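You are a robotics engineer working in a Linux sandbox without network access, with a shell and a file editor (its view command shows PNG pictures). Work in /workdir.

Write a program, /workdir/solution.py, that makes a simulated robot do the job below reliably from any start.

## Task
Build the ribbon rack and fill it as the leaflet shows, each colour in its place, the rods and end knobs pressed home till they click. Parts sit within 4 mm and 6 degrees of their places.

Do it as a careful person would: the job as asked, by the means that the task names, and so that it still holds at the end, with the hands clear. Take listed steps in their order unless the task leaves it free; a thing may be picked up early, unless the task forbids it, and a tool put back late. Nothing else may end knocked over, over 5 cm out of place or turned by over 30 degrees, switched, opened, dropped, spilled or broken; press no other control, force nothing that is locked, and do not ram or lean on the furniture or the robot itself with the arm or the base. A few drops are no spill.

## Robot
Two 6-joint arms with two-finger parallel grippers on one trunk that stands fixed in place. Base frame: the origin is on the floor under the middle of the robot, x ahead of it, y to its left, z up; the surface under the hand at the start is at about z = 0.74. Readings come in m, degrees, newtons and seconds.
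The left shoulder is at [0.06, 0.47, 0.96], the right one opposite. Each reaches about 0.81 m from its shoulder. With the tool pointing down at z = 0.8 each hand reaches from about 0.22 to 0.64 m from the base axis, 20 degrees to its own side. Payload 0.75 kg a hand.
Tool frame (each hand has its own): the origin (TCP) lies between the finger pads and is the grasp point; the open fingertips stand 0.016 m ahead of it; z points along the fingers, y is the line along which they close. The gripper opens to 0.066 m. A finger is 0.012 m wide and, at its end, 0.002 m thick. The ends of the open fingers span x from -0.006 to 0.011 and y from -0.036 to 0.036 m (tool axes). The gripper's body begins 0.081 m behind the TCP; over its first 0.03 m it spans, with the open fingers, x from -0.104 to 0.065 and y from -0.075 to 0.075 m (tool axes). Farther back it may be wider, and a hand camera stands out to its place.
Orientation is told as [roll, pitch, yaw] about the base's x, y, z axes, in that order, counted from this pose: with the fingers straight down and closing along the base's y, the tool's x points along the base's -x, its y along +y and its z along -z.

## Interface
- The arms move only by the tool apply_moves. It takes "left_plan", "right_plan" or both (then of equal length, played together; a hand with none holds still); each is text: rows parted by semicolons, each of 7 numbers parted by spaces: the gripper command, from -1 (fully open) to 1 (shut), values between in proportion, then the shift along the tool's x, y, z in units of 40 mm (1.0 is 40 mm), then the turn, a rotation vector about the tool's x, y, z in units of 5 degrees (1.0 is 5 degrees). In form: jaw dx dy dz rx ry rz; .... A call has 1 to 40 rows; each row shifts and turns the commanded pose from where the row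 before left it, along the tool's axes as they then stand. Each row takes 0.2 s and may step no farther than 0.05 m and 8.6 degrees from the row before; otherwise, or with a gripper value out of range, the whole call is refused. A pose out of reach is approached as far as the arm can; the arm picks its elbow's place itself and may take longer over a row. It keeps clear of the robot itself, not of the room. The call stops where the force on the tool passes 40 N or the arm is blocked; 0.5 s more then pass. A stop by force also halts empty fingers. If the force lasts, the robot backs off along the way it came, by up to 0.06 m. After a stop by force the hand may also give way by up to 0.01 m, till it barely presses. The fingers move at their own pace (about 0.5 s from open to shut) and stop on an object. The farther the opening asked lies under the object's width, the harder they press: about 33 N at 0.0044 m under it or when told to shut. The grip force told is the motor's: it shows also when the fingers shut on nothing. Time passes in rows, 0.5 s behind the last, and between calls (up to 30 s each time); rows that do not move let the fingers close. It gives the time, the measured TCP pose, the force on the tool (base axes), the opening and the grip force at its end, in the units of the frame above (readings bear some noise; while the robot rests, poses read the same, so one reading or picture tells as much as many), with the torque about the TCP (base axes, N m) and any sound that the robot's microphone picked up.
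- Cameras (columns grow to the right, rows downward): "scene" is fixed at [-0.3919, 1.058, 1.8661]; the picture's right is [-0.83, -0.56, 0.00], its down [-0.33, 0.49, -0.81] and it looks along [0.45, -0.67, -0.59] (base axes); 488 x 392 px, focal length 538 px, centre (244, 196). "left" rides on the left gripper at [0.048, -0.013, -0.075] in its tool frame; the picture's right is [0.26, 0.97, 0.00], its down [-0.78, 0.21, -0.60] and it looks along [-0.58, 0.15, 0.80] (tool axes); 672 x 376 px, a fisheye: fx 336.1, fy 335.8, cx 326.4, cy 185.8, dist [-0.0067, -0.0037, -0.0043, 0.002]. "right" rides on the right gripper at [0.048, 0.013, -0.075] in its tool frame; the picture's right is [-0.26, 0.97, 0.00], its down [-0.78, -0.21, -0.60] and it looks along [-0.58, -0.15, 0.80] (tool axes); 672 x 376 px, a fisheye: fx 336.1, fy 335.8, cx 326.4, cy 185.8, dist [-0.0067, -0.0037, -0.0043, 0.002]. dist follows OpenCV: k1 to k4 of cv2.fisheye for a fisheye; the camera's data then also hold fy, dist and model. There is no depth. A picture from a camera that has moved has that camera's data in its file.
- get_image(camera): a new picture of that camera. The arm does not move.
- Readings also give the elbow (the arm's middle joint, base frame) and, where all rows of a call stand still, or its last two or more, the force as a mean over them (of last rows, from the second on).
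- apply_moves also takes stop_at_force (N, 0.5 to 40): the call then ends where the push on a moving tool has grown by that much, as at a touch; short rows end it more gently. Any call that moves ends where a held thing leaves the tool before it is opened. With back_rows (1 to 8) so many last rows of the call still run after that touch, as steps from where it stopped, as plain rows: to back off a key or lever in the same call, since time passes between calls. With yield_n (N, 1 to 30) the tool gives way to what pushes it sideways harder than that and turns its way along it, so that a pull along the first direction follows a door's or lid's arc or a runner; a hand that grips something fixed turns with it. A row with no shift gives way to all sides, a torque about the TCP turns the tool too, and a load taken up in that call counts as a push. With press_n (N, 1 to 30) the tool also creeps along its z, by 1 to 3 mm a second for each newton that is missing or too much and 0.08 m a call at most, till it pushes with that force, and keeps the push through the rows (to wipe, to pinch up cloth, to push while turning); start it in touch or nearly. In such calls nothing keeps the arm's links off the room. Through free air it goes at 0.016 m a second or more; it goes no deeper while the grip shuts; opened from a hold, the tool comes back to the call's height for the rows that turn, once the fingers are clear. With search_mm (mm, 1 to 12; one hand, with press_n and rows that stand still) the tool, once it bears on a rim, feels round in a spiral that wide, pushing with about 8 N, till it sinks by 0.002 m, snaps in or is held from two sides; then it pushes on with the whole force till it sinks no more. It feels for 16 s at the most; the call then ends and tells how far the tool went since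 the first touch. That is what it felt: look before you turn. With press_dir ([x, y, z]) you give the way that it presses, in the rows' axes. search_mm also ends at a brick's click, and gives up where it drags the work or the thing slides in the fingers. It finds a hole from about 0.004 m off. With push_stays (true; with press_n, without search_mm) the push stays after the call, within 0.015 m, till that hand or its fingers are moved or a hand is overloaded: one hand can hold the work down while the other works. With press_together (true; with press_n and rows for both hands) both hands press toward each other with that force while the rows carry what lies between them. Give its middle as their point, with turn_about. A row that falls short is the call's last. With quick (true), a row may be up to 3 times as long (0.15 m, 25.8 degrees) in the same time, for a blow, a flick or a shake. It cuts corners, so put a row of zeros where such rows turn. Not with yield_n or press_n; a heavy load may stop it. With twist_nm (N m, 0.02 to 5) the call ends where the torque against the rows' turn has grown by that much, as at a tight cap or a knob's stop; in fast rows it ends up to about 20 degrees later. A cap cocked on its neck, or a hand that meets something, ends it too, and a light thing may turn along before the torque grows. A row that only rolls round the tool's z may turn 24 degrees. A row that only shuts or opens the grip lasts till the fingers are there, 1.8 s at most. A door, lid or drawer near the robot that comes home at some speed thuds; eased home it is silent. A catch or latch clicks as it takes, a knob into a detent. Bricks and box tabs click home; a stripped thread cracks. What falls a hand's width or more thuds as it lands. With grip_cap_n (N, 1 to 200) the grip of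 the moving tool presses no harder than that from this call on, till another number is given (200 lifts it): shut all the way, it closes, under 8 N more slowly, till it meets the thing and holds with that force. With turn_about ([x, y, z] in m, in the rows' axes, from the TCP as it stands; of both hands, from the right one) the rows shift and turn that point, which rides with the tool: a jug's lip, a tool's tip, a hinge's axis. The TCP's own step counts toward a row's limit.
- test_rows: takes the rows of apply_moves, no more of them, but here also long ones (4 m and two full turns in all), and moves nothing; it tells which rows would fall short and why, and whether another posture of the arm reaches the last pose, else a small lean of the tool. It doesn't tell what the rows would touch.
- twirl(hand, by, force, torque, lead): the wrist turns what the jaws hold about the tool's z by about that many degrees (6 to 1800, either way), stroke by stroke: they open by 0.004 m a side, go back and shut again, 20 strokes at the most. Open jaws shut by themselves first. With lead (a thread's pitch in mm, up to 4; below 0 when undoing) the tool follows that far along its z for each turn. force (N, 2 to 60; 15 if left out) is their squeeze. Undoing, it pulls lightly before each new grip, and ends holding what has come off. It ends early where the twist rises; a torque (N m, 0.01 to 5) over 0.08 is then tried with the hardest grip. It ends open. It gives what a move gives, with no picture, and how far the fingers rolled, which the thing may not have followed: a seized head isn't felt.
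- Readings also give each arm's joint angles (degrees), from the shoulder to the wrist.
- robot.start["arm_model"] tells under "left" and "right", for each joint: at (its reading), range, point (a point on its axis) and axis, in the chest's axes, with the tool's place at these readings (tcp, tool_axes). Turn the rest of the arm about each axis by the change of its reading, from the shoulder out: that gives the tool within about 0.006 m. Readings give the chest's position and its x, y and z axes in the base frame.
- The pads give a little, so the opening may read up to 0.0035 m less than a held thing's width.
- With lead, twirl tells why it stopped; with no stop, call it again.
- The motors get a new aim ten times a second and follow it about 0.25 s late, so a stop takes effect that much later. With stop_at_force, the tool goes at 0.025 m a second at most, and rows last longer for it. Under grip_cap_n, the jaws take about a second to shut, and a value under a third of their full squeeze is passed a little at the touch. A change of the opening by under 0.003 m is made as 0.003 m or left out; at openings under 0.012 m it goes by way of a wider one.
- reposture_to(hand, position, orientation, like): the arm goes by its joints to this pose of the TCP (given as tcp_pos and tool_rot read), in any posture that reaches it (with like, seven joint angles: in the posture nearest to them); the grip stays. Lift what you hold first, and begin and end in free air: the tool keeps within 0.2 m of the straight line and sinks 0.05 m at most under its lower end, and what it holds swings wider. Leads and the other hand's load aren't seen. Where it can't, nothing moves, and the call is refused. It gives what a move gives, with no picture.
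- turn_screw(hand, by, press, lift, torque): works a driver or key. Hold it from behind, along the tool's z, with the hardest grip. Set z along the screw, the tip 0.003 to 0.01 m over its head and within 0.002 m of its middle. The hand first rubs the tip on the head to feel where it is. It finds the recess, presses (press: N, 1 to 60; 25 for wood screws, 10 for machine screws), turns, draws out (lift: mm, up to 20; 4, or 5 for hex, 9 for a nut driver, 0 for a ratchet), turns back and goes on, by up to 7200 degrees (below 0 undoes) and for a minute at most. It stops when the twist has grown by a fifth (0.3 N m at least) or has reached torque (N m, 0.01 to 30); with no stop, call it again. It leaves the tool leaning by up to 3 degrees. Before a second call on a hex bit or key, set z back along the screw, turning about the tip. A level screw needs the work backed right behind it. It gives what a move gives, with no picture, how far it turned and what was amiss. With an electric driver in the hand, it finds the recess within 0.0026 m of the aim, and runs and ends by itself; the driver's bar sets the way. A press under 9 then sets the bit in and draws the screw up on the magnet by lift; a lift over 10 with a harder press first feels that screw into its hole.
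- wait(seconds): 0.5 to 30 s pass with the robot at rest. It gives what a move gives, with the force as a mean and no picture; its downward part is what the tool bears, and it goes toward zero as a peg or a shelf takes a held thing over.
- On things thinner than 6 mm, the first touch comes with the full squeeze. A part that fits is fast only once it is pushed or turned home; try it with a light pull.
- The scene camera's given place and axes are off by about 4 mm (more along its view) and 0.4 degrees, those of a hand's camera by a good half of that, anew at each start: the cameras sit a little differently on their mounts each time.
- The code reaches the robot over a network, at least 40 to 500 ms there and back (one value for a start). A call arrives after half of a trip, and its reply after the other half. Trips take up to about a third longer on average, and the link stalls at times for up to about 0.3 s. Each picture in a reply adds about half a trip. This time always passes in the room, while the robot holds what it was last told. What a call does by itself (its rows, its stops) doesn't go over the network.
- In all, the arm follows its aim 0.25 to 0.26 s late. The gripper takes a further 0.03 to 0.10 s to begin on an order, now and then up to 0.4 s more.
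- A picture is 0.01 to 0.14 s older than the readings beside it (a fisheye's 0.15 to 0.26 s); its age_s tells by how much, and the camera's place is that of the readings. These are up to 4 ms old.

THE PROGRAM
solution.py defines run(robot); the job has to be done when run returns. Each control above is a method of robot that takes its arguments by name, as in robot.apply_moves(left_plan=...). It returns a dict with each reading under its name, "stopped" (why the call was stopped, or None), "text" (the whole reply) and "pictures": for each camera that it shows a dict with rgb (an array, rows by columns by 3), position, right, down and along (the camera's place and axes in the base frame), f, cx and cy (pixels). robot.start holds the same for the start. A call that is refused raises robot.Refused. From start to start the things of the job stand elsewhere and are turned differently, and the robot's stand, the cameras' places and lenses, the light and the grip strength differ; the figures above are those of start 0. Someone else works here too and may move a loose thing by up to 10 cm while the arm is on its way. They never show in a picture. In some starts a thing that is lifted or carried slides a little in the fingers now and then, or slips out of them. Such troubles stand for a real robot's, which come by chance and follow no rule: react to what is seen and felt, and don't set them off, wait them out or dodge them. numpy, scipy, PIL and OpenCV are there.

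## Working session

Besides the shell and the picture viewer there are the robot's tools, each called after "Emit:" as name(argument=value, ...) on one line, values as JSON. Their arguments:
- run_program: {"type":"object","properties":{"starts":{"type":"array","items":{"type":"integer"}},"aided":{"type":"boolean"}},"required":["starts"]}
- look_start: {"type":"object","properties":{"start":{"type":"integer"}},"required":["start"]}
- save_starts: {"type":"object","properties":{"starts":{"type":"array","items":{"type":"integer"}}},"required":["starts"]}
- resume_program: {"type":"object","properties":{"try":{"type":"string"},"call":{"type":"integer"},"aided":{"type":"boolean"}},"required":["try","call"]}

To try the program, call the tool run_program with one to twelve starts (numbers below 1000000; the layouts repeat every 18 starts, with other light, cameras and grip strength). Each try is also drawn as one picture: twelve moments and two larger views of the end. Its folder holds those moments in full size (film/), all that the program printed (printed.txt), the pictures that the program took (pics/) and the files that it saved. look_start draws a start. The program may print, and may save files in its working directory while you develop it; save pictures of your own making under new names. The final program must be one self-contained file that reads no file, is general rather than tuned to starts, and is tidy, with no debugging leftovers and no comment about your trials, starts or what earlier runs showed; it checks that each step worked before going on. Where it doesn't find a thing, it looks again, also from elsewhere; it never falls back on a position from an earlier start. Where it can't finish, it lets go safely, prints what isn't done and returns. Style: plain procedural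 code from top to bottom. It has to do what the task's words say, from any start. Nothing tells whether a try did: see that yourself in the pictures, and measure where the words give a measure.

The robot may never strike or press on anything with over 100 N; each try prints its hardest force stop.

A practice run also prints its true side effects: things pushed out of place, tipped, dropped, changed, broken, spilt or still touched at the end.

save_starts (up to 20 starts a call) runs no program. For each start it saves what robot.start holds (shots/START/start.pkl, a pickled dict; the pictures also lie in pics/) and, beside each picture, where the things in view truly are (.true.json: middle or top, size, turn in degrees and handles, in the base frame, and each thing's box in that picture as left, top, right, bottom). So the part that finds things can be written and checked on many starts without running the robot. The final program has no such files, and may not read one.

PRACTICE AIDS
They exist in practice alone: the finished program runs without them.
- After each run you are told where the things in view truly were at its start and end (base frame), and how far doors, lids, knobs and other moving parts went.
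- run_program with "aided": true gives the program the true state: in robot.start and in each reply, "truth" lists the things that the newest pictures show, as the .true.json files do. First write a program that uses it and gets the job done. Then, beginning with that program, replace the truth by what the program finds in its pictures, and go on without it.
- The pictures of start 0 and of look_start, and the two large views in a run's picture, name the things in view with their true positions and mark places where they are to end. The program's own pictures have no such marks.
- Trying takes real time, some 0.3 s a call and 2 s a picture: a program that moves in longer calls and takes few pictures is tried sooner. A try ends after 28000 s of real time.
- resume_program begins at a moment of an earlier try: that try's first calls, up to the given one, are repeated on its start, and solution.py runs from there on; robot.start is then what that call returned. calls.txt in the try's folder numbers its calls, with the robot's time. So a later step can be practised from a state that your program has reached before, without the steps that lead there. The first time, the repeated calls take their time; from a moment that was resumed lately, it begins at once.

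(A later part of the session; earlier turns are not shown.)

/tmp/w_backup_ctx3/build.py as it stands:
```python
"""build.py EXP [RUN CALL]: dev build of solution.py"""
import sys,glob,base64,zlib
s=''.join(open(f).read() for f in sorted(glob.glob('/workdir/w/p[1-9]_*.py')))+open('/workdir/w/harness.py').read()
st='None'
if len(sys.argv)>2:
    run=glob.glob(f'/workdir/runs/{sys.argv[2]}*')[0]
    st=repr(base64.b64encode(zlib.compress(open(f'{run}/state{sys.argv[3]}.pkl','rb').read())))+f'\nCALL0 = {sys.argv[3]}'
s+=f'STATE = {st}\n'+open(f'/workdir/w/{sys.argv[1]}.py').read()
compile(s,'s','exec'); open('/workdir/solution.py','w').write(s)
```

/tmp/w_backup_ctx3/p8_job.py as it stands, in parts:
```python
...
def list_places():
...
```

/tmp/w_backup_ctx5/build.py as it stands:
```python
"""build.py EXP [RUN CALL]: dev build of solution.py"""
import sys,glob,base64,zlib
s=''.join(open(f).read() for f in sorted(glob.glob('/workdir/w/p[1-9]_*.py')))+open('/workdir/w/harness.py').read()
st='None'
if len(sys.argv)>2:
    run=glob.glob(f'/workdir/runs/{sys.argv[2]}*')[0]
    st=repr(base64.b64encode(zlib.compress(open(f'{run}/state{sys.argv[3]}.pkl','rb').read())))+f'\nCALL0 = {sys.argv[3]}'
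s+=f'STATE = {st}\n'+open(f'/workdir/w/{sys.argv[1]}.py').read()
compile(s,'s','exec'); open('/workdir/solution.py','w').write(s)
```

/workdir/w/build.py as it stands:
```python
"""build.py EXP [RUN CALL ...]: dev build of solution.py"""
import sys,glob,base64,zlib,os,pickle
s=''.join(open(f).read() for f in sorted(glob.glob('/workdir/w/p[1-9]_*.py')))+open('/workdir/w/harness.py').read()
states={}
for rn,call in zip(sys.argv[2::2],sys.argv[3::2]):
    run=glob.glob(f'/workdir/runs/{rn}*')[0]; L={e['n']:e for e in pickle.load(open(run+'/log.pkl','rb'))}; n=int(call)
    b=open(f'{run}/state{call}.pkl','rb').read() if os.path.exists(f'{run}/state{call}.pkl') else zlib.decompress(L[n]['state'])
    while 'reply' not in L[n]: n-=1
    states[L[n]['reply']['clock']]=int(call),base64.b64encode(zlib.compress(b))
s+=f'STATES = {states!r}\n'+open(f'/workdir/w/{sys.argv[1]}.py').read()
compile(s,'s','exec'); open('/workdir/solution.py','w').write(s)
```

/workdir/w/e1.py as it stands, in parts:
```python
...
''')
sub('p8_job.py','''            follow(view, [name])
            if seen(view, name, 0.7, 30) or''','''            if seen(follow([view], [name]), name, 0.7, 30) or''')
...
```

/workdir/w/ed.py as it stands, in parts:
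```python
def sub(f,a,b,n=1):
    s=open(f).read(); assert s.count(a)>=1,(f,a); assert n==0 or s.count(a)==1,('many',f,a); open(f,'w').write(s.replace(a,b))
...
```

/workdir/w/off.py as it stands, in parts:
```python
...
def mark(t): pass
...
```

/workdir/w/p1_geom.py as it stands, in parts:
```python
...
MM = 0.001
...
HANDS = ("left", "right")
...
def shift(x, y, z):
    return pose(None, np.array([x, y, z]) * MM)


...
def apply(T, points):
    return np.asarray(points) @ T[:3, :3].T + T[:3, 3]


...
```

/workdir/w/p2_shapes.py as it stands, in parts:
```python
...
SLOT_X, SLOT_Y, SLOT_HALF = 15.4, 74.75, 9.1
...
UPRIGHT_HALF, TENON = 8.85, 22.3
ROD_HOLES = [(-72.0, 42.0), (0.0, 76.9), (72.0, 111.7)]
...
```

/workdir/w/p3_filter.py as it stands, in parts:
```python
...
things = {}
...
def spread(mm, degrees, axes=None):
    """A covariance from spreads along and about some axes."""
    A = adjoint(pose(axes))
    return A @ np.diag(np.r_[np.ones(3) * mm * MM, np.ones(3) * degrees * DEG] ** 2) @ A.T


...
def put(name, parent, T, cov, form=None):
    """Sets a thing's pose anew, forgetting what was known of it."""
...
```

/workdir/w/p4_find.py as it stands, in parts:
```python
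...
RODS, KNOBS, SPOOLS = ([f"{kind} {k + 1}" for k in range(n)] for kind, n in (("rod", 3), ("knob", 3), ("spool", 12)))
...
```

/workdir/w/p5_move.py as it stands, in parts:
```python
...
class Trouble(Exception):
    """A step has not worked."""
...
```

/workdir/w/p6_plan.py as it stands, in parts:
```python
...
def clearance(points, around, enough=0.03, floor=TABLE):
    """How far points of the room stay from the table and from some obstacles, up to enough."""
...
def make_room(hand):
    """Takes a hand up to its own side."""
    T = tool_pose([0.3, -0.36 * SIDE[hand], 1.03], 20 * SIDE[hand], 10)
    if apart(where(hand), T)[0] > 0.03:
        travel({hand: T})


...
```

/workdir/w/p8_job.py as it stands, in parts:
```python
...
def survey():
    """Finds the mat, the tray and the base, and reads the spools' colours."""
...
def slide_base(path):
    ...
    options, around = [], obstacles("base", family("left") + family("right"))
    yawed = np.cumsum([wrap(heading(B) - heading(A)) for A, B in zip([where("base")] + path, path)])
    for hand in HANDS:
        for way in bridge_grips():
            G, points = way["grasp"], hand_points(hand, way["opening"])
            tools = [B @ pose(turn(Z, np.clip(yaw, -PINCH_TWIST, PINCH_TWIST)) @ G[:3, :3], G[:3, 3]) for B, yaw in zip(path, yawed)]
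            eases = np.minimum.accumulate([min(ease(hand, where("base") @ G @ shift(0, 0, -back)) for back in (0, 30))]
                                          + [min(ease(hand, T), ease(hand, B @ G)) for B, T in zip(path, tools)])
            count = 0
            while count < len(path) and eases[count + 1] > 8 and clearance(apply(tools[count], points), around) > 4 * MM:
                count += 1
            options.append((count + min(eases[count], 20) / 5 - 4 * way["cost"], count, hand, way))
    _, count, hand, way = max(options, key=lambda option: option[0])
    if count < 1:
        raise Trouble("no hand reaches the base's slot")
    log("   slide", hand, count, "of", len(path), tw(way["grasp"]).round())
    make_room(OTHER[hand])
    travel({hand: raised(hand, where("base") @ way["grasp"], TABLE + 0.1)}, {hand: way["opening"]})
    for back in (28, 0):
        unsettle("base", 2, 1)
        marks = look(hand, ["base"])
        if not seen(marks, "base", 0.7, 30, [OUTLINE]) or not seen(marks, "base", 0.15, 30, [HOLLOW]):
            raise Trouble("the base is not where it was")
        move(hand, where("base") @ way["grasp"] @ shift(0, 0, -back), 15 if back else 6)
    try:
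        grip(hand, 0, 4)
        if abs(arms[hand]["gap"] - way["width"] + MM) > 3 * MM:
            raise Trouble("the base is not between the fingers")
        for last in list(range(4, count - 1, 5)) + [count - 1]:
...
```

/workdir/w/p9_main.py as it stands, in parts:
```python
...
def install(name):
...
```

```bash
cd /workdir/w; grep -E "==|step|TROUBLE|STOP|GIVEN|slide" ../runs/037_start332/log.txt | head -24; ls -la ../runs/036_start332; cat x12.py x11.py full.py; cat p4_find.py
```

```text
== surveyed call 21
   slide left 6 of 6 [ 16.  97.   0.   0. 165.   0.]
== based call 36
step left upright merit 0.49 G [ 13.   0.  89.   0. 155.   0.] q [  9.  11. 122.   3.  22.  -5.]
== held upright call 43
== done upright call 63
step left rod 1 merit 0.44 G [ -0.  -3.   7. 110. 110. -30.] q [   7.   52.   70.   33.   66. -111.]
step right rod 1 merit 0.38 G [ -9. -25.   2. -89.  39. -24.] q [  44.   23.   77.   33.   55. -121.]
== held rod 1 call 80
== done rod 1 call 108
step left rod 2 merit 0.45 G [ -0.  -3.   7. 110. 110. -30.] q [   6.   43.   88.   36.   58. -118.]
step right rod 2 merit 0.66 G [ -9. -25.  -0. -86.  31. -31.] q [  43.   22.   79.   37.   53. -132.]
== held rod 2 call 125
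== done rod 2 call 153
step left rod 3 merit 0.47 G [ -0.  -3.   7. 110. 110. -30.] q [   5.   36.  104.   39.   52. -125.]
step right rod 3 merit 0.64 G [ -9. -25.   2. -89.  39. -24.] q [  44.   23.   77.   33.   55. -121.]
== held rod 3 call 170
== done rod 3 call 200
step right spool 6 merit 0.96 G [ -0.  -2.   1. 121. 121. -13.] q [ 27.  33. 101. -14.  51. 121.]
== held spool 6 call 207
== done spool 6 call 217
step right spool 11 merit 0.85 G [ -0.  -3.   1. 127. 127.   0.] q [12. 43. 81. -0. 57. 97.]
== held spool 11 call 224
== done spool 11 call 234
total 8
drwxr-xr-x   2 agent agent 4096 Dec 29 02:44 .
drwxr-xr-x 134 agent agent 4096 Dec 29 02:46 ..
def main():
    survey(); list_places(); mark("surveyed")
    log("found", {n: tw(where(n)).round() for n in ("base", "bar", "mat", "tray")}, [things[n]["shape"]["colour"] for n in SPOOLS])
    place_base(); mark("based")
    log("base", tw(where("base")).round(), rack_ease(where("base")))
    print("base", tw(where("base")).round(), "bar", tw(where("bar")).round())
def main():
    list_places()
    for name in list(places):
        if not in_place(name): install(name)
        else: things[name]["fast"] = True
    for hand in HANDS: make_room(hand)
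def main():
    job()


# ---------------------------------------------------------------- finding things

def footprints(group, T, eye, height, size, cell):
    """For each colour of some shapes that lie at T: where the eye sees it, cast on a level plane."""
    labels = np.zeros((size, size), np.uint8)
    colours = sorted({form["colour"] for form, _ in group})
    for form, place in group:
        for solid in form["solids"]:
            rays = apply(T @ place, solid["corners"]) - eye
            cast = eye[:2] + rays[:, :2] * (height - eye[2]) / np.minimum(rays[:, 2:], -0.02)
            corners = cv2.convexHull(((cast - T[:2, 3]) / cell + size // 2).astype(np.float32))
            cv2.fillConvexPoly(labels, (corners * 16).astype(np.int32), colours.index(form["colour"]) + 1, shift=4)
    return {colour: (labels == k + 1).astype(np.float32) for k, colour in enumerate(colours)}


def scan(view, group, rest, centre, reach, yaws, cell, known=()):
    """Slides and turns a group of shapes over the picture, as it lies level in a resting pose. Gives the
    best pose for each turn with its score (1 at the most), the best first. known: things that cover their places."""
    eye = where(view["hand"] + " eye")[:3, 3]
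    radius = max(np.linalg.norm(apply(place, solid["corners"]), axis=1).max()
                 for form, place in group for solid in form["solids"])
    half = int((radius * 1.3 + 0.012) / cell)
    steps = np.arange(-int(reach / cell) - half, int(reach / cell) + half + 1) * cell
    grid = np.stack(np.broadcast_arrays(centre[0] + steps, centre[1] + steps[:, None], rest[2, 3]), -1)
    pixels, shown = plane_pixels(view, grid)
    shown &= sample(paint(view, known, 2), pixels) < 0.5
    tints = tint(sample(view["image"], pixels)) - view["white"]
    evidence = {colour: ((2 * likeness(tints, colour) - 1) * shown).astype(np.float32)
                for colour in {form["colour"] for form, _ in group}}
    band = np.ones((2 * int(np.clip(radius / 12 / cell, 2, 3)) + 1,) * 2)
    results = []
    for yaw in yaws:
        T = pose(turn(Z, yaw), [centre[0], centre[1], 0]) @ rest
        scores = 0
        for colour, inside in footprints(group, T, eye, rest[2, 3], 2 * half + 1, cell).items():
            rim, around = inside - cv2.erode(inside, band), cv2.dilate(inside, band) - inside
            template = sum(share * mask / (mask.sum() + 1) for share, mask in ((0.3, inside), (0.3, rim), (-0.4, around)))
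            scores = scores + cv2.matchTemplate(evidence[colour], template, cv2.TM_CCORR) / len(evidence)
        _, score, _, (column, row) = cv2.minMaxLoc(scores)
        results.append((score, moved(T, [steps[column + half], steps[row + half], 0])))
    return sorted(results, key=lambda result: -result[0])


def seen(marks, name, share=0.6, count=12, kinds=(OUTLINE, HOLLOW, FAINT)):
    points, found = support(marks.get(name, NO_MARKS), kinds)
    return points >= count and found >= share


def save_filter():
    return snapshot(), world["cov"].copy(), {n: (t["parent"], t["lost"]) for n, t in things.items()}


def restore_filter(saved):
    world["cov"] = saved[1].copy()
    for name, (parent, lost) in saved[2].items():
        things[name].update(parent=parent, lost=lost)
    correct(saved[0], np.zeros(len(saved[1])))


def find_eye(view):
    """Finds how a camera sits on its hand by the fingers' outlines. Gives the share of them that was found."""
    hand, fits = view["hand"], []
    eye, fingers = hand + " eye", [f"{hand} finger {side}" for side in (-1, 1)]
    for step in np.ndindex(3, 3, 3):
        put(eye, hand, moved(MOUNT[hand], (np.array(step) - 1) * 3 * MM), spread(1.5, 0.2))
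        share = support(np.vstack(list(settle(view, fingers)[1].values())))[1]
        fits.append((share - apart(MOUNT[hand], things[eye]["pose"])[0] * 4, things[eye]["pose"]))
    share, T = max(fits, key=lambda option: option[0])
    put(eye, hand, pose(MOUNT[hand][:3, :3], T[:3, 3]), spread(0.8, 0.25))
    fit(view, fingers)
    view["fingers"] = paint(view, fingers, 5)
    return share


def freedom(name):
    """The frame, given in a thing's own, in whose xy plane it may slide: that of the pads, of its rod, the level
    or, for a hand, that of the other hand's picture."""
    if name in HANDS:
        return pose(on(name, OTHER[name] + " eye")[:3, :3])
    if things[name]["parent"] in HANDS:
        return inverse(things[name]["pose"]) @ pose(turn(X, 90), [0.0025, 0, 0.008])
    return pose(on(things[name]["parent"] if things[name]["parent"] in RODS else None, name)[:3, :3].T)


def unsettle(name, mm, degrees):
    """Allows for a thing having slid."""
    A, tilt = adjoint(freedom(name)), degrees / 4 * (things[name]["parent"] in HANDS)
    loosen(name, A @ spread([mm, mm, mm * (name in HANDS)], [tilt, tilt, degrees]) @ A.T)


def joined(marks):
    """The marks of several pictures, by thing."""
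    return {name: np.vstack([one.get(name, NO_MARKS) for one in marks]) for name in things if any(name in one for one in marks)}


def fit_all(views, sought):
    """Fits some pictures, each with the hand where it was then. Gives their marks."""
    for view in views:
        now = arms[view["hand"]]["read"]
        note_pose(view["hand"], view["read"])
        fit(view, sought)
        note_pose(view["hand"], now)
    return joined([view["marks"] for view in views])


def second_guess(views, name, before, sought, steps):
    """Tries whether a thing fits the pictures better some steps off (along, across and round), starting from
    the filter as it was before them. Gives the filter from which the better fit starts."""
    first, first_marks = save_filter(), [view["marks"] for view in views]
    shown = [[other for other in marks if riding(other, name)] for marks in first_marks]
    mm = 8 if name in HANDS else 6 if things[name]["parent"] in HANDS else 12
    degrees = 2 if name in HANDS else 4 if name in HOLDERS else 12
    best = -np.inf, None
    for x, y, z in steps:
        restore_filter(before)
        F, marks = freedom(name), []
        things[name]["pose"] = things[name]["pose"] @ F @ shift(x * mm, y * mm, 0) @ pose(turn(Z, z * degrees)) @ inverse(F)
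        unsettle(name, mm * 0.6, degrees * 0.6)
        for view, names in zip(views, shown):
            if names:
                world["cov"], found = settle(view, names)
                marks.append(found)
        score, share = agreement(joined(marks), name)
        if score > best[0]:
            best = score, things[name]["pose"]
        if share > 0.87 and score > 30:
            break
    restore_filter(before)
    things[name]["pose"] = best[1]
    unsettle(name, mm * 0.6, degrees * 0.6)
    guess = save_filter()
    old, new = joined(first_marks), fit_all(views, sought)
    if agreement(new, name)[0] > max(0, agreement(old, name)[0]) * 1.1 + 8 and evidence(new, name) > evidence(old, name):
        return guess
    restore_filter(first)
    for view, marks in zip(views, first_marks):
        view["marks"] = marks
    return before


def follow(views, names):
    """Corrects the filter by some pictures, minding that these things may have slid. Gives the marks."""
    sought = list(dict.fromkeys(root(name) for name in names if not lost(name)))
    before = save_filter()
    marks = fit_all(views, sought)
    near = [(x, y, 0) for x in (0, -1, 1) for y in (0, -1, 1)] + [(0, 0, -1), (0, 0, 1)]
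    far = [(x, y, z) for z in sorted(range(-8, 9), key=abs) for x, y in ((0, 0), (2, 0), (-2, 0), (0, 2), (0, -2))]
    outward = [(0, -y, 0) for y in (0.5, 1, 1.5, 2)]
    guesses = [(name, 0.85, outward) for name in names if name in SPOOLS and things[name]["parent"] in RODS]
    for name in sought:
        guesses += [(name, 0.8, near)] + [(name, 0.65, far)] * (things[name]["parent"] in HANDS)
    for name, share, steps in guesses:
        if agreement(marks, name)[1] < share:
            before = second_guess(views, name, before, sought, steps)
            marks = joined([view["marks"] for view in views])
    return marks


HOLDERS = ("mat", "tray", "base")
SPOOL_HOMES = [(x, y, 34) for x in (-98, 0, 98) for y in (84, 28, -28, -84)]
RODS, KNOBS, SPOOLS = ([f"{kind} {k + 1}" for k in range(n)] for kind, n in (("rod", 3), ("knob", 3), ("spool", 12)))
LEAFLET = [("red", "orange", "yellow", "green", "blue"), ("purple", "pink", "purple", "pink"), ("teal", "black", "teal")]
SPOOL_COLOURS = [colour for row in LEAFLET for colour in row]


def add_parts():
    """Enters all things, as not yet found, with the parts in their holders."""
    for name, form in (("mat", mat_shape()), ("tray", tray_shape()), ("base", base_shape()), ("bar", bar_shape()),
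                       ("stand", stand_shape())):
        put(name, None, np.eye(4), spread(0, 0), form)
        things[name]["lost"] = True
    put("slab", None, np.eye(4), spread(0, 0), slab_shape())
    put("upright", "mat", shift(-0.3, -0.6, 7 + TENON), spread([0.5, 0.3, 0.1], [0.3, 0.1, 0.2]), upright_shape())
    for name, home, end in zip(RODS, ROD_HOMES, ROD_ENDS):
        put(name, "mat", shift(*home), spread([0.3, 0.7, 0.2], [0.2, 0, 0.3]), rod_shape(end))
    for name, home in zip(KNOBS, KNOB_HOMES):
        put(name, "mat", shift(*home), spread([0.3, 0.7, 0.2], [0.3, 0, 0.5]), knob_shape())
    for name, home in zip(SPOOLS, SPOOL_HOMES):
        put(name, "tray", shift(*home), spread([0.3, 0.7, 0.2], [0.3, 0, 0.3]), spool_shape("ribbon"))


def read_colours(view):
    """Adds what the picture shows of each spool's colour to its votes."""
    camera = where(view["hand"] + " eye")
    for name in SPOOLS:
        T = where(name)
        up = unit((inverse(T) @ camera)[:3, 3] * [1, 0, 1])
        rim = np.array([turn(Y, a) @ up * SPOOL_RADIUS * MM + Y * y * MM for a in range(-40, 41, 10) for y in (-3, 0, 3)])
        pixels, shown = plane_pixels(view, apply(T, rim))
        tints = tint(sample(view["image"], pixels[shown])) - view["white"]
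        votes = np.array([likeness(tints, colour).sum() for colour in SPOOL_COLOURS])
        things[name]["votes"] = things[name].get("votes", 0) + votes
    rows, columns = linear_sum_assignment([-np.sqrt(things[name]["votes"]) for name in SPOOLS])
    for row, column in zip(rows, columns):
        things[SPOOLS[row]]["shape"]["colour"] = SPOOL_COLOURS[column]
        things[SPOOLS[row]]["sure"] = things[SPOOLS[row]]["votes"][column] > max(8, 0.8 * things[SPOOLS[row]]["votes"].max())


def sunk(name):
    """Whether a part would lie inside something other than the mat or the tray."""
    if name in HOLDERS:
        return False
    around = obstacles(name, ["mat", "tray", "stand"] + family("left") + family("right"))
    return clearance(apply(where(name), skin(things[name]["shape"])), around, 0, 0) < -4 * MM


def try_poses(views, name, candidates, cov):
    """Fits a thing to some pictures from each of some poses in the room, and keeps the fit for which most
    speaks, of two much alike the earlier. A thing that is about where it was known to be corrects the
    arm's errors too. Gives the marks."""
    eye, saved, best = views[0]["hand"] + " eye", save_filter(), None
    for T in candidates:
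        off = to_twist(inverse(where(name)) @ T)
        if lost(name) or off @ np.linalg.solve(doubt(name, eye) + cov(T) + spread(3, 2), off) > 16:
            put(name, None, T, cov(T))
        else:
            measure(name, eye, inverse(where(eye)) @ T, cov(T) + spread(3, 2))
        score = evidence(fit_all(views, [name]), name) - 1000 * sunk(name)
        if best is None or score > best[0] + 2 * len(views):
            best = score, [view["marks"] for view in views], save_filter()
        restore_filter(saved)
    restore_filter(best[2])
    for view, marks in zip(views, best[1]):
        view["marks"] = marks
    return joined(best[1])


def level(mm, degrees, up=0.1, tilt=0.05):
    """The covariance of a thing that lies on something level, as a function of its pose."""
    return lambda T: spread([mm, mm, up], [tilt, tilt, degrees], T[:3, :3].T)


def find_holder(view, name, centre, yaws):
    """Looks for the mat, the tray or the base, with the parts that are on it."""
    parts = sorted(family(name)[1:], key=lambda part: on(name, part)[2, 3])
    group = [(things[one]["shape"], on(name, one)) for one in [name] + parts]
    rest = pose(None, [0, 0, TABLE + BASE_SIZE[2] * MM * (name == "base")])
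    T = scan(view, group, rest, centre, 0.2, yaws, 5 * MM)[0][1]
    T = scan(view, group, rest, T[:2, 3], 0.05, heading(T) + np.arange(-6, 7, 2), 3 * MM)[0][1]
    bare, saved = name == "base" and not parts, save_filter()
    marks = try_poses([view], name, [T @ pose(turn(Z, yaw)) for yaw in ((0, 90, 180, 270) if bare else (0,))], level(8, 3))
    shown = [part for part in parts if seen(marks, part, 0, 8)]
    if (seen(marks, name, 0.7, 50) and 2 * sum(seen(marks, part, 0.6, 8) for part in shown) >= len(shown)
            and (not bare or seen(marks, name, 0.6, 30, [HOLLOW]))):
        return True
    restore_filter(saved)
    return False


def rests(name):
    """The ways a part can lie on something level: its pose over that, and through how many degrees it may be turned."""
    if name == "bar":
        lying = [(shift(0, 0, 7.5) @ pose(turn(Y, a)), turns) for a, turns in ((90, 360), (112, 360), (180, 180))]
        return [(shift(0, 0, BAR_FOOT), 180)] + lying
    if name == "upright":
        return [(shift(0, 0, TENON), 360)] + [(shift(0, 0, UPRIGHT_HALF) @ pose(turn(X, a)), 360) for a in (90, -90)]
    if name in RODS:
        return [(shift(0, 0, 11.2) @ pose(turn(X, 3.5)), 360)]
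    radius, half = (SPOOL_RADIUS, SPOOL_WIDTH / 2) if name in SPOOLS else (KNOB_RADIUS, KNOB_HALF)
    flat = [(shift(0, 0, half) @ pose(turn(X, a)), 1) for a in ((90,) if name in SPOOLS else (90, -90))]
    return flat + [(shift(0, 0, radius), 180)]


def ground(points):
    """The height of the table, or of the holder that lies on it, under the highest placed of some points."""
    height = TABLE
    for name in HOLDERS:
        plate = things[name]["shape"]["solids"][0]["corners"]
        local = apply(inverse(where(name)), points)
        if not lost(name) and ((local > plate.min(0)) & (local < plate.max(0)))[:, :2].all(1).any():
            height = max(height, apply(where(name), plate)[:, 2].max())
    return height


def loose_poses(view, name, centre):
    """The poses at which a picture may show a part that lies about by itself."""
    form, eye = things[name]["shape"], where(view["hand"] + " eye")[:3, 3]
    alike = [other for other, thing in things.items() if thing["shape"] and thing["shape"]["colour"] == form["colour"]
             and not lost(other) and other not in (name, *HOLDERS)] + ["tray"] * (name == "bar")
    candidates = []
    for rest, turns in rests(name):
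        found = scan(view, [(form, np.eye(4))], moved(rest, Z * (TABLE + 4 * MM)), centre, 0.18, range(0, turns, 10),
                     2 * MM, alike)
        kept = []
        for score, T in found:
            if len(kept) < 3 and score > 0.1 and all(apart(T, other)[0] > 0.012 or apart(T, other)[1] > 25 for other in kept):
                kept.append(T)
        for T in kept:
            rise = ground(T[None, :3, 3]) - TABLE - 4 * MM
            candidates.append(moved(T, (eye - T[:3, 3]) * rise / (eye[2] - T[2, 3])))
    return [T for T in candidates if T[0, 3] > world["middle"][0] - 0.195]      # short of the table's brown edge


def find_loose(views, name, centre):
    """Looks in the first of some pictures for a part that lies about by itself, and judges by all of them."""
    saved, last = save_filter(), where(name)
    candidates = [last] * (not lost(name) and root(name) == name) + loose_poses(views[0], name, centre)
    if name in KNOBS:
        candidates = [T @ pose(turn(X, 180 * (T[:3, 1] @ last[:3, 1] < 0))) for T in candidates]
    if candidates:
        things[name].update(parent=None, pose=last, lost=True)
        marks = try_poses(views, name, candidates, level(4, 6, 3, 6))
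        if seen(marks, name, 0.7, 14) and seen(views[0]["marks"], name, 0.6, 10) and not sunk(name):
            return True
    restore_filter(saved)
    return False


def tell_ends(view, name):
    """Turns a knob's pose end for end if the face in view lacks the hole that it should have, or the other way round."""
    hand, thing = view["hand"], things[name]
    T = on(hand + " eye", name)
    eye = inverse(T)[:3, 3]
    spokes = apply(T, np.array([Y * np.sign(eye[1]) * KNOB_HALF + turn(Y, angle) @ X * radius for angle in range(0, 360, 30)
                                for radius in (1, 2, 3, 3.6, 4.2, 4.8, 7, 8.5)]) * MM)
    pixels = project(view["lens"], spokes)
    others = [other for other in things if things[other]["shape"] and not lost(other) and other not in (name, hand)]
    if (abs(unit(eye)[1]) < 0.36 or np.linalg.norm(eye) > 0.28 or not in_frame(view, pixels).all()
            or hidden(hand, spokes, others).any()):
        return
    light = sample(view["image"], pixels).mean(1).reshape(12, -1) + 5
    if (np.median(light[:, :-2].min(1) / light[:, -2:].mean(1)) < 0.7) != (eye[1] > 0):
        thing["pose"] = thing["pose"] @ pose(turn(X, 180))
        signs = np.array([1, -1, -1, 1, -1, -1])
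        world["cov"][thing["at"], :] *= signs[:, None]
        world["cov"][:, thing["at"]] *= signs
```

```bash
cd /workdir/w; cat > /tmp/e.py <<'E'
from ed import *
sub('p8_job.py','''            count = 0
            while count < len(path) and eases[count + 1] > 8 and clearance(apply(tools[count], points), around) > 4 * MM:
                count += 1
            options.append((count + min(eases[count], 20) / 5 - 4 * way["cost"], count, hand, way))
    _, count, hand, way = max(options, key=lambda option: option[0])
    if count < 1:
        raise Trouble("no hand reaches the base's slot")
''','''            count = 0
            while count < len(path) and eases[count + 1] > -1 and clearance(apply(tools[count], points), around) > 4 * MM:
                count += 1
            options.append((eases[:count + 1], hand, way))
    for least in (8, 4, -1):
        counts = [np.sum(eases[1:] > least) for eases, _, _ in options]
        if max(counts) >= min(3, len(path)):
            break
    count, (_, hand, way) = max(zip(counts, options), key=lambda option: option[0] + min(option[1][0][option[0]], 20) / 5
                                - 4 * option[1][2]["cost"])
    if count < 1:
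        raise Trouble("no hand reaches the base's slot")
''')
E
cat ed.py; cat > x14.py <<'E'
def main():
    for hand in HANDS: make_room(hand)
    put("upright","base",shift(SLOT_X, SLOT_Y, 0.5),spread(1,1))
    for rod,(x,z) in zip(RODS[:2],ROD_HOLES): put(rod,"upright",shift(x,-UPRIGHT_HALF,z),spread(0.5,0.5)); things[rod]["fast"]=True
    survey(); list_places(); mark("surveyed")
    install("rod 3")
    for hand in HANDS: make_room(hand)
E
python3 build.py x14
```

```text
def sub(f,a,b,n=1):
    s=open(f).read(); assert s.count(a)>=1,(f,a); assert n==0 or s.count(a)==1,('many',f,a); open(f,'w').write(s.replace(a,b))
def between(f,a,b,new):
    s=open(f).read(); i=s.index(a); j=s.index(b,i) if b else len(s); open(f,'w').write(s[:i]+new+s[j:])
```

Emit:
resume_program(try="036_start332", call=185)

```text
start 332: the program ran to its end; ended at 399 s after 20 calls; force stops 0; side effects: none; picture: runs/038_start332/film.png
truly, at the start (base frame, m): rack base middle [0.461, -0.036, 0.754], turned -73.0 degrees; rack upright middle [0.457, 0.393, 0.828], turned -12.0 degrees; ribbon spool middle [0.449, -0.323, 0.774], turned 5.0 degrees; ribbon spool middle [0.552, -0.37, 0.774], turned 5.0 degrees; ribbon spool middle [0.352, -0.333, 0.774], turned 5.0 degrees; ribbon spool middle [0.542, -0.258, 0.774], turned 5.0 degrees; ribbon spool middle [0.46, -0.435, 0.774], turned 5.0 degrees; ribbon spool middle [0.357, -0.388, 0.774], turned 5.0 degrees; ribbon spool middle [0.547, -0.314, 0.774], turned 5.0 degrees; ribbon spool middle [0.363, -0.444, 0.774], turned 5.0 degrees; ribbon spool middle [0.444, -0.268, 0.774], turned 5.0 degrees; ribbon spool middle [0.558, -0.426, 0.774], turned 5.0 degrees; ribbon spool middle [0.347, -0.277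, 0.774], turned 5.0 degrees; ribbon spool middle [0.455, -0.379, 0.774], turned 5.0 degrees; guide bar middle [0.303, 0.325, 0.763], turned 54.0 degrees; long rod middle [0.55, 0.257, 0.762], turned -12.0 degrees
truly, at the end (base frame, m): rack base middle [0.407, -0.047, 0.754], turned -100.0 degrees; rack upright middle [0.434, 0.024, 0.828], turned -10.0 degrees; ribbon spool middle [0.449, -0.323, 0.774], turned 5.0 degrees; ribbon spool middle [0.552, -0.37, 0.774], turned 5.0 degrees; ribbon spool middle [0.352, -0.333, 0.774], turned 5.0 degrees; ribbon spool middle [0.542, -0.258, 0.774], turned 5.0 degrees; ribbon spool middle [0.46, -0.435, 0.774], turned 5.0 degrees; ribbon spool middle [0.357, -0.388, 0.774], turned 5.0 degrees; ribbon spool middle [0.547, -0.314, 0.774], turned 5.0 degrees; ribbon spool middle [0.363, -0.444, 0.774], turned 5.0 degrees; ribbon spool middle [0.444, -0.268, 0.774], turned 5.0 degrees; ribbon spool middle [0.558, -0.426, 0.774], turned 5.0 degrees; ribbon spool middle [0.455, -0.379, 0.774], turned 5.0 degrees; guide bar middle [0.301, 0.342, 0.748], turned 70.0 degrees; long rod middle [0.353, -0.021, 0.81], turned 169.0 degrees; end knob middle [0.483, 0.342, 0.759], turned 27.0 degrees
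Traceback (most recent call last):
  File "solution.py", line 2515, in run
    main()
    ~~~~^^
  File "solution.py", line 2525, in main
    survey(); list_places(); mark("surveyed")
    ~~~~~~^^
  File "solution.py", line 1798, in survey
    raise Trouble("the mat or the tray is not in sight")
<run_path>.Trouble: the mat or the tray is not in sight

calls 20 real 39
```

```bash
cd /workdir/w; cat ../runs/038_start332/log.txt | cut -c1-220 | head -50; cat sh.py; ls ../runs/038_start332
```

```text
  #1 l t366 n8 at [ 297.  363. 1028.] err [-3.3  2.7 -2.2 -1.  -0.5  0.1] F [3.8, -1.8, 0.6] gap 66.1 g 0.0
  #2 r t369 n9 at [ 305. -361. 1028.] err [ 5.4 -0.6 -1.8 -0.2  0.2 -0.1] F [4.5, 1.6, 1.4] gap 66.1 g 0.1
  #3 l t371 n4 at [ 306.  260. 1037.] err [-1.2  0.  -2.6  0.2  0.1 -0.3] F [-3.3, 3.6, -2.9] gap 66.1 g 0.0
  #3 r t371 n3 at [ 308. -378. 1038.] err [ 0.9  2.2 -0.8  0.2  0.   0.5] F [-4.0, -0.4, -3.8] gap 66.1 g 0.0
  #4 l see 
  #4 l see try mat 1 [501. 411. 740.   0.  -0. -16.] all 58/0.67 mat:58/0.67 rod3:35/0.37 knob1:18/0.00 knob2:16/0.19 knob3:16/0.00
  #5 r see 
  #5 r see try tray 1 [ 451. -337.  740.    0.   -0.    8.] all 99/1.00 tray:99/1.00 s1:27/0.93 s2:26/0.77 s3:26/0.81 s4:29/1.00 s6:13/1.00 s7:24/0.71 s8:24/1.00 s10:18/1.00 s11:18/0.78 s12:20/1.00
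  #6 l t378 n4 at [ 285.  337. 1016.] err [ 1.2 -0.3 -0.8  0.1 -0.4  0. ] F [2.8, -2.1, 1.8] gap 66.1 g 0.1
  #6 r t378 n4 at [ 284. -259. 1015.] err [-1.   1.  -1.6  0.1  0.4  0.4] F [-0.1, -1.2, 2.6] gap 66.1 g 0.0
  #7 l see 
  #7 l see try mat 1 [506. 409. 740.   0.   0. -18.] all 111/0.38 mat:111/0.38 rod3:31/0.29 knob1:16/0.00 knob2:16/0.19 knob3:16/0.00
  #8 r see tray:80/0.96 s1:31/0.97 s2:39/0.95 s3:38/0.95 s4:35/0.94 s5:18/1.00 s6:31/0.90 s7:31/0.77 s8:31/0.90 s10:20/0.95 s11:26/0.92 s12:26/0.92
  #9 l t383 n7 at [ 284.  182. 1016.] err [ 0.2 -0.8 -0.7 -0.2  0.2 -0. ] F [-2.8, 3.6, -2.6] gap 66.1 g 0.1
  #9 r t383 n7 at [ 286. -416. 1016.] err [ 0.6  1.  -0.2 -0.2  0.1 -0.1] F [3.6, 1.8, 2.6] gap 66.1 g 0.1
  #10 l see 
  #10 l see try mat 1 [495. 399. 740.   0.  -0. -16.] all 49/0.98 mat:49/0.98 rod3:36/0.39 knob1:18/0.00 knob2:18/0.22 knob3:18/0.00
  #11 r see tray:113/0.97 s1:20/0.95 s2:31/1.00 s3:30/0.97 s4:30/0.87 s5:21/0.95 s6:23/0.91 s7:23/0.91 s8:23/0.91 s9:26/0.96 s10:20/1.00 s11:19/0.84 s12:19/1.00
  #12 l t387 n5 at [ 372.  260. 1064.] err [-0.8 -0.1  1.3 -0.2  0.1 -0.1] F [-4.8, 2.9, -4.0] gap 66.1 g 0.0
  #12 r t387 n5 at [ 373. -342. 1061.] err [-0.3 -1.3 -1.4 -0.3  0.2 -0.2] F [-5.7, -2.4, -4.8] gap 66.1 g 0.1
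  #13 l see 
  #13 l see try mat 1 [503. 412. 740.   0.   0. -17.] all 151/0.50 mat:151/0.50 rod3:36/0.34 knob1:18/0.00 knob2:16/0.06 knob3:16/0.00
  #14 r see tray:125/0.92 s1:27/0.89 s2:26/1.00 s3:26/1.00 s4:30/0.87 s5:10/0.70 s6:24/1.00 s7:21/0.95 s8:28/0.89 s9:13/0.85 s10:22/1.00 s11:22/0.86 s12:20/1.00
  #15 l t392 n7 at [ 304.  406. 1000.] err [0.4 0.4 0.1 0.3 0.1 0.2] F [3.8, -1.0, 1.2] gap 66.1 g 0.0
  #15 r t392 n7 at [ 304. -194. 1002.] err [-0.1  1.2  2.6 -0.  -0.1 -0.1] F [2.3, 4.2, 1.6] gap 66.1 g 0.1
  #16 l see 
  #16 l see try mat 1 [496. 415. 740.   0.   0. -18.] all 103/0.44 mat:103/0.44 rod3:34/0.27 knob1:16/0.00 knob2:16/0.00 knob3:18/0.00
  #17 r see tray:90/0.97 s1:44/1.00 s2:43/0.95 s3:33/0.88 s4:27/0.93 s5:34/0.94 s6:37/0.95 s7:33/0.88 s8:27/1.00 s10:13/0.92 s11:30/1.00 s12:28/0.96
  #18 l t398 n13 at [305. 114. 998.] err [ 1.3 -0.3 -1.7  0.1 -0.1 -0. ] F [-3.1, 5.8, -1.0] gap 66.1 g 0.1
  #18 r t398 n13 at [ 305. -485.  998.] err [ 0.7  2.  -1.3  0.   0.   0.1] F [4.0, -0.5, 2.4] gap 66.1 g 0.1
  #19 l see 
  #19 l see try mat 1 [493. 376. 740.   0.  -0. -19.] all 78/0.95 mat:78/0.95 rod3:36/0.42 knob1:20/0.00 knob2:20/0.00 knob3:20/0.00
  #20 r see tray:96/0.98 s2:22/1.00 s3:40/1.00 s4:33/1.00 s5:31/0.97 s6:33/0.97 s7:32/1.00 s8:27/1.00 s9:28/1.00 s10:26/1.00 s11:26/0.96 s12:21/1.00
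Traceback (most recent call last):
  File "solution.py", line 2515, in run
    main()
    ~~~~^^
  File "solution.py", line 2525, in main
    survey(); list_places(); mark("surveyed")
    ~~~~~~^^
  File "solution.py", line 1798, in survey
    raise Trouble("the mat or the tray is not in sight")
<run_path>.Trouble: the mat or the tray is not in sight

== end call 20
"""sh.py RUN cols scale call.. : overlays of a run's pictures -> a.png"""
import sys,glob,pickle,cv2,numpy as np
from mont import mont
run=glob.glob(f'/workdir/runs/{sys.argv[1]}*')[0]; L={e['n']:e for e in pickle.load(open(run+'/log.pkl','rb'))}
sc=float(sys.argv[3]); ims=[]
for a in sys.argv[4:]:
    n=int(a.rstrip('p')); e=L[n]; im=cv2.resize(cv2.imread(f'{run}/v{n:04d}.png'),None,fx=sc,fy=sc,interpolation=cv2.INTER_CUBIC)
    if not a.endswith('p'):
      for m in e.get('marks',{}).values():
        for u0,u1,k,g in m: cv2.circle(im,(int((u0+.5)*sc*8-4),int((u1+.5)*sc*8-4)),8,((0,255,0) if k!=1 else (255,255,0)) if g else ((0,0,255) if k!=1 else (255,0,255)),-1,cv2.LINE_AA,3)
    if e['hand']!='scene': im=cv2.rotate(im,cv2.ROTATE_180)
    cv2.putText(im,f"{n} {e['hand']}",(5,18),0,0.6,(0,255,255),1); ims.append(im)
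mont(ims,'/workdir/w/a.png',int(sys.argv[2]),1)
calls.txt
film
film.png
log.pkl
log.txt
pics
printed.txt
solution.py
state20.pkl
v0004.png
v0005.png
v0007.png
v0008.png
v0010.png
v0011.png
v0013.png
v0014.png
v0016.png
v0017.png
v0019.png
v0020.png
```

View /workdir/runs/038_start332/film.png

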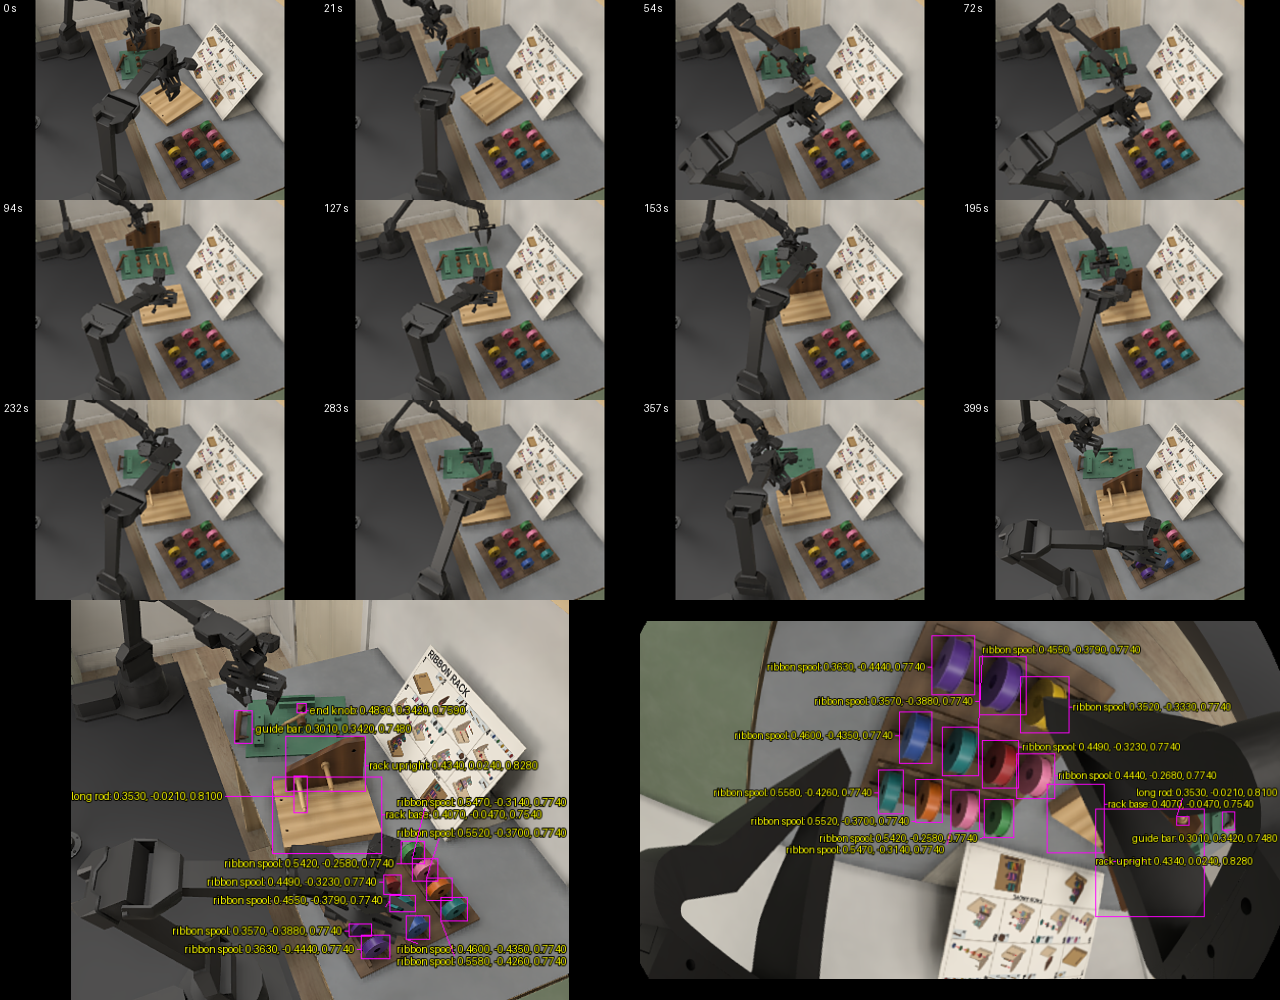

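```bash
cd /workdir/w; python3 sh.py 038_start332 2 1.4 4p 7p 10p 13p; sed -n 150,190p ../runs/038_start332/calls.txt | cut -c1-150; ls ../runs/038_start332/pics | head -100 | tr '\n' ' '
```

```text
150 289.1 s apply_moves
151 290.6 s apply_moves
152 292.2 s apply_moves
153 293.6 s apply_moves
154 295.2 s apply_moves
155 296.7 s apply_moves
156 298.8 s apply_moves
157 299.2 s get_image
158 305.2 s apply_moves
159 305.6 s get_image
160 310.6 s apply_moves
161 314.3 s apply_moves
162 316.7 s apply_moves
163 317.1 s get_image
164 319.8 s apply_moves
165 320.2 s get_image
166 322.6 s apply_moves
167 323.0 s get_image
168 327.2 s apply_moves
169 327.6 s get_image
170 332.5 s apply_moves
171 332.9 s get_image
172 336.8 s apply_moves
173 337.2 s get_image
174 340.6 s apply_moves
175 341.0 s get_image
176 345.3 s apply_moves
177 345.8 s get_image
178 349.1 s apply_moves
179 349.6 s get_image
180 353.6 s apply_moves
181 354.0 s get_image
182 357.0 s apply_moves
183 357.4 s get_image
184 361.9 s apply_moves
185 362.2 s get_image
186 365.5 s apply_moves
187 368.7 s apply_moves
188 370.9 s apply_moves
189 371.3 s get_image
190 373.7 s get_image
220_right.json 220_right.png 224_left.json 224_left.png 225_right.json 225_right.png 228_left.json 228_left.png 229_right.json 229_right.png 231_left.json 231_left.png 232_right.json 232_right.png 234_left.json 234_left.png 235_right.json 235_right.png 237_left.json 237_left.png 238_right.json 238_right.png 240_left.json 240_left.png 242_right.json 242_right.png 
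```

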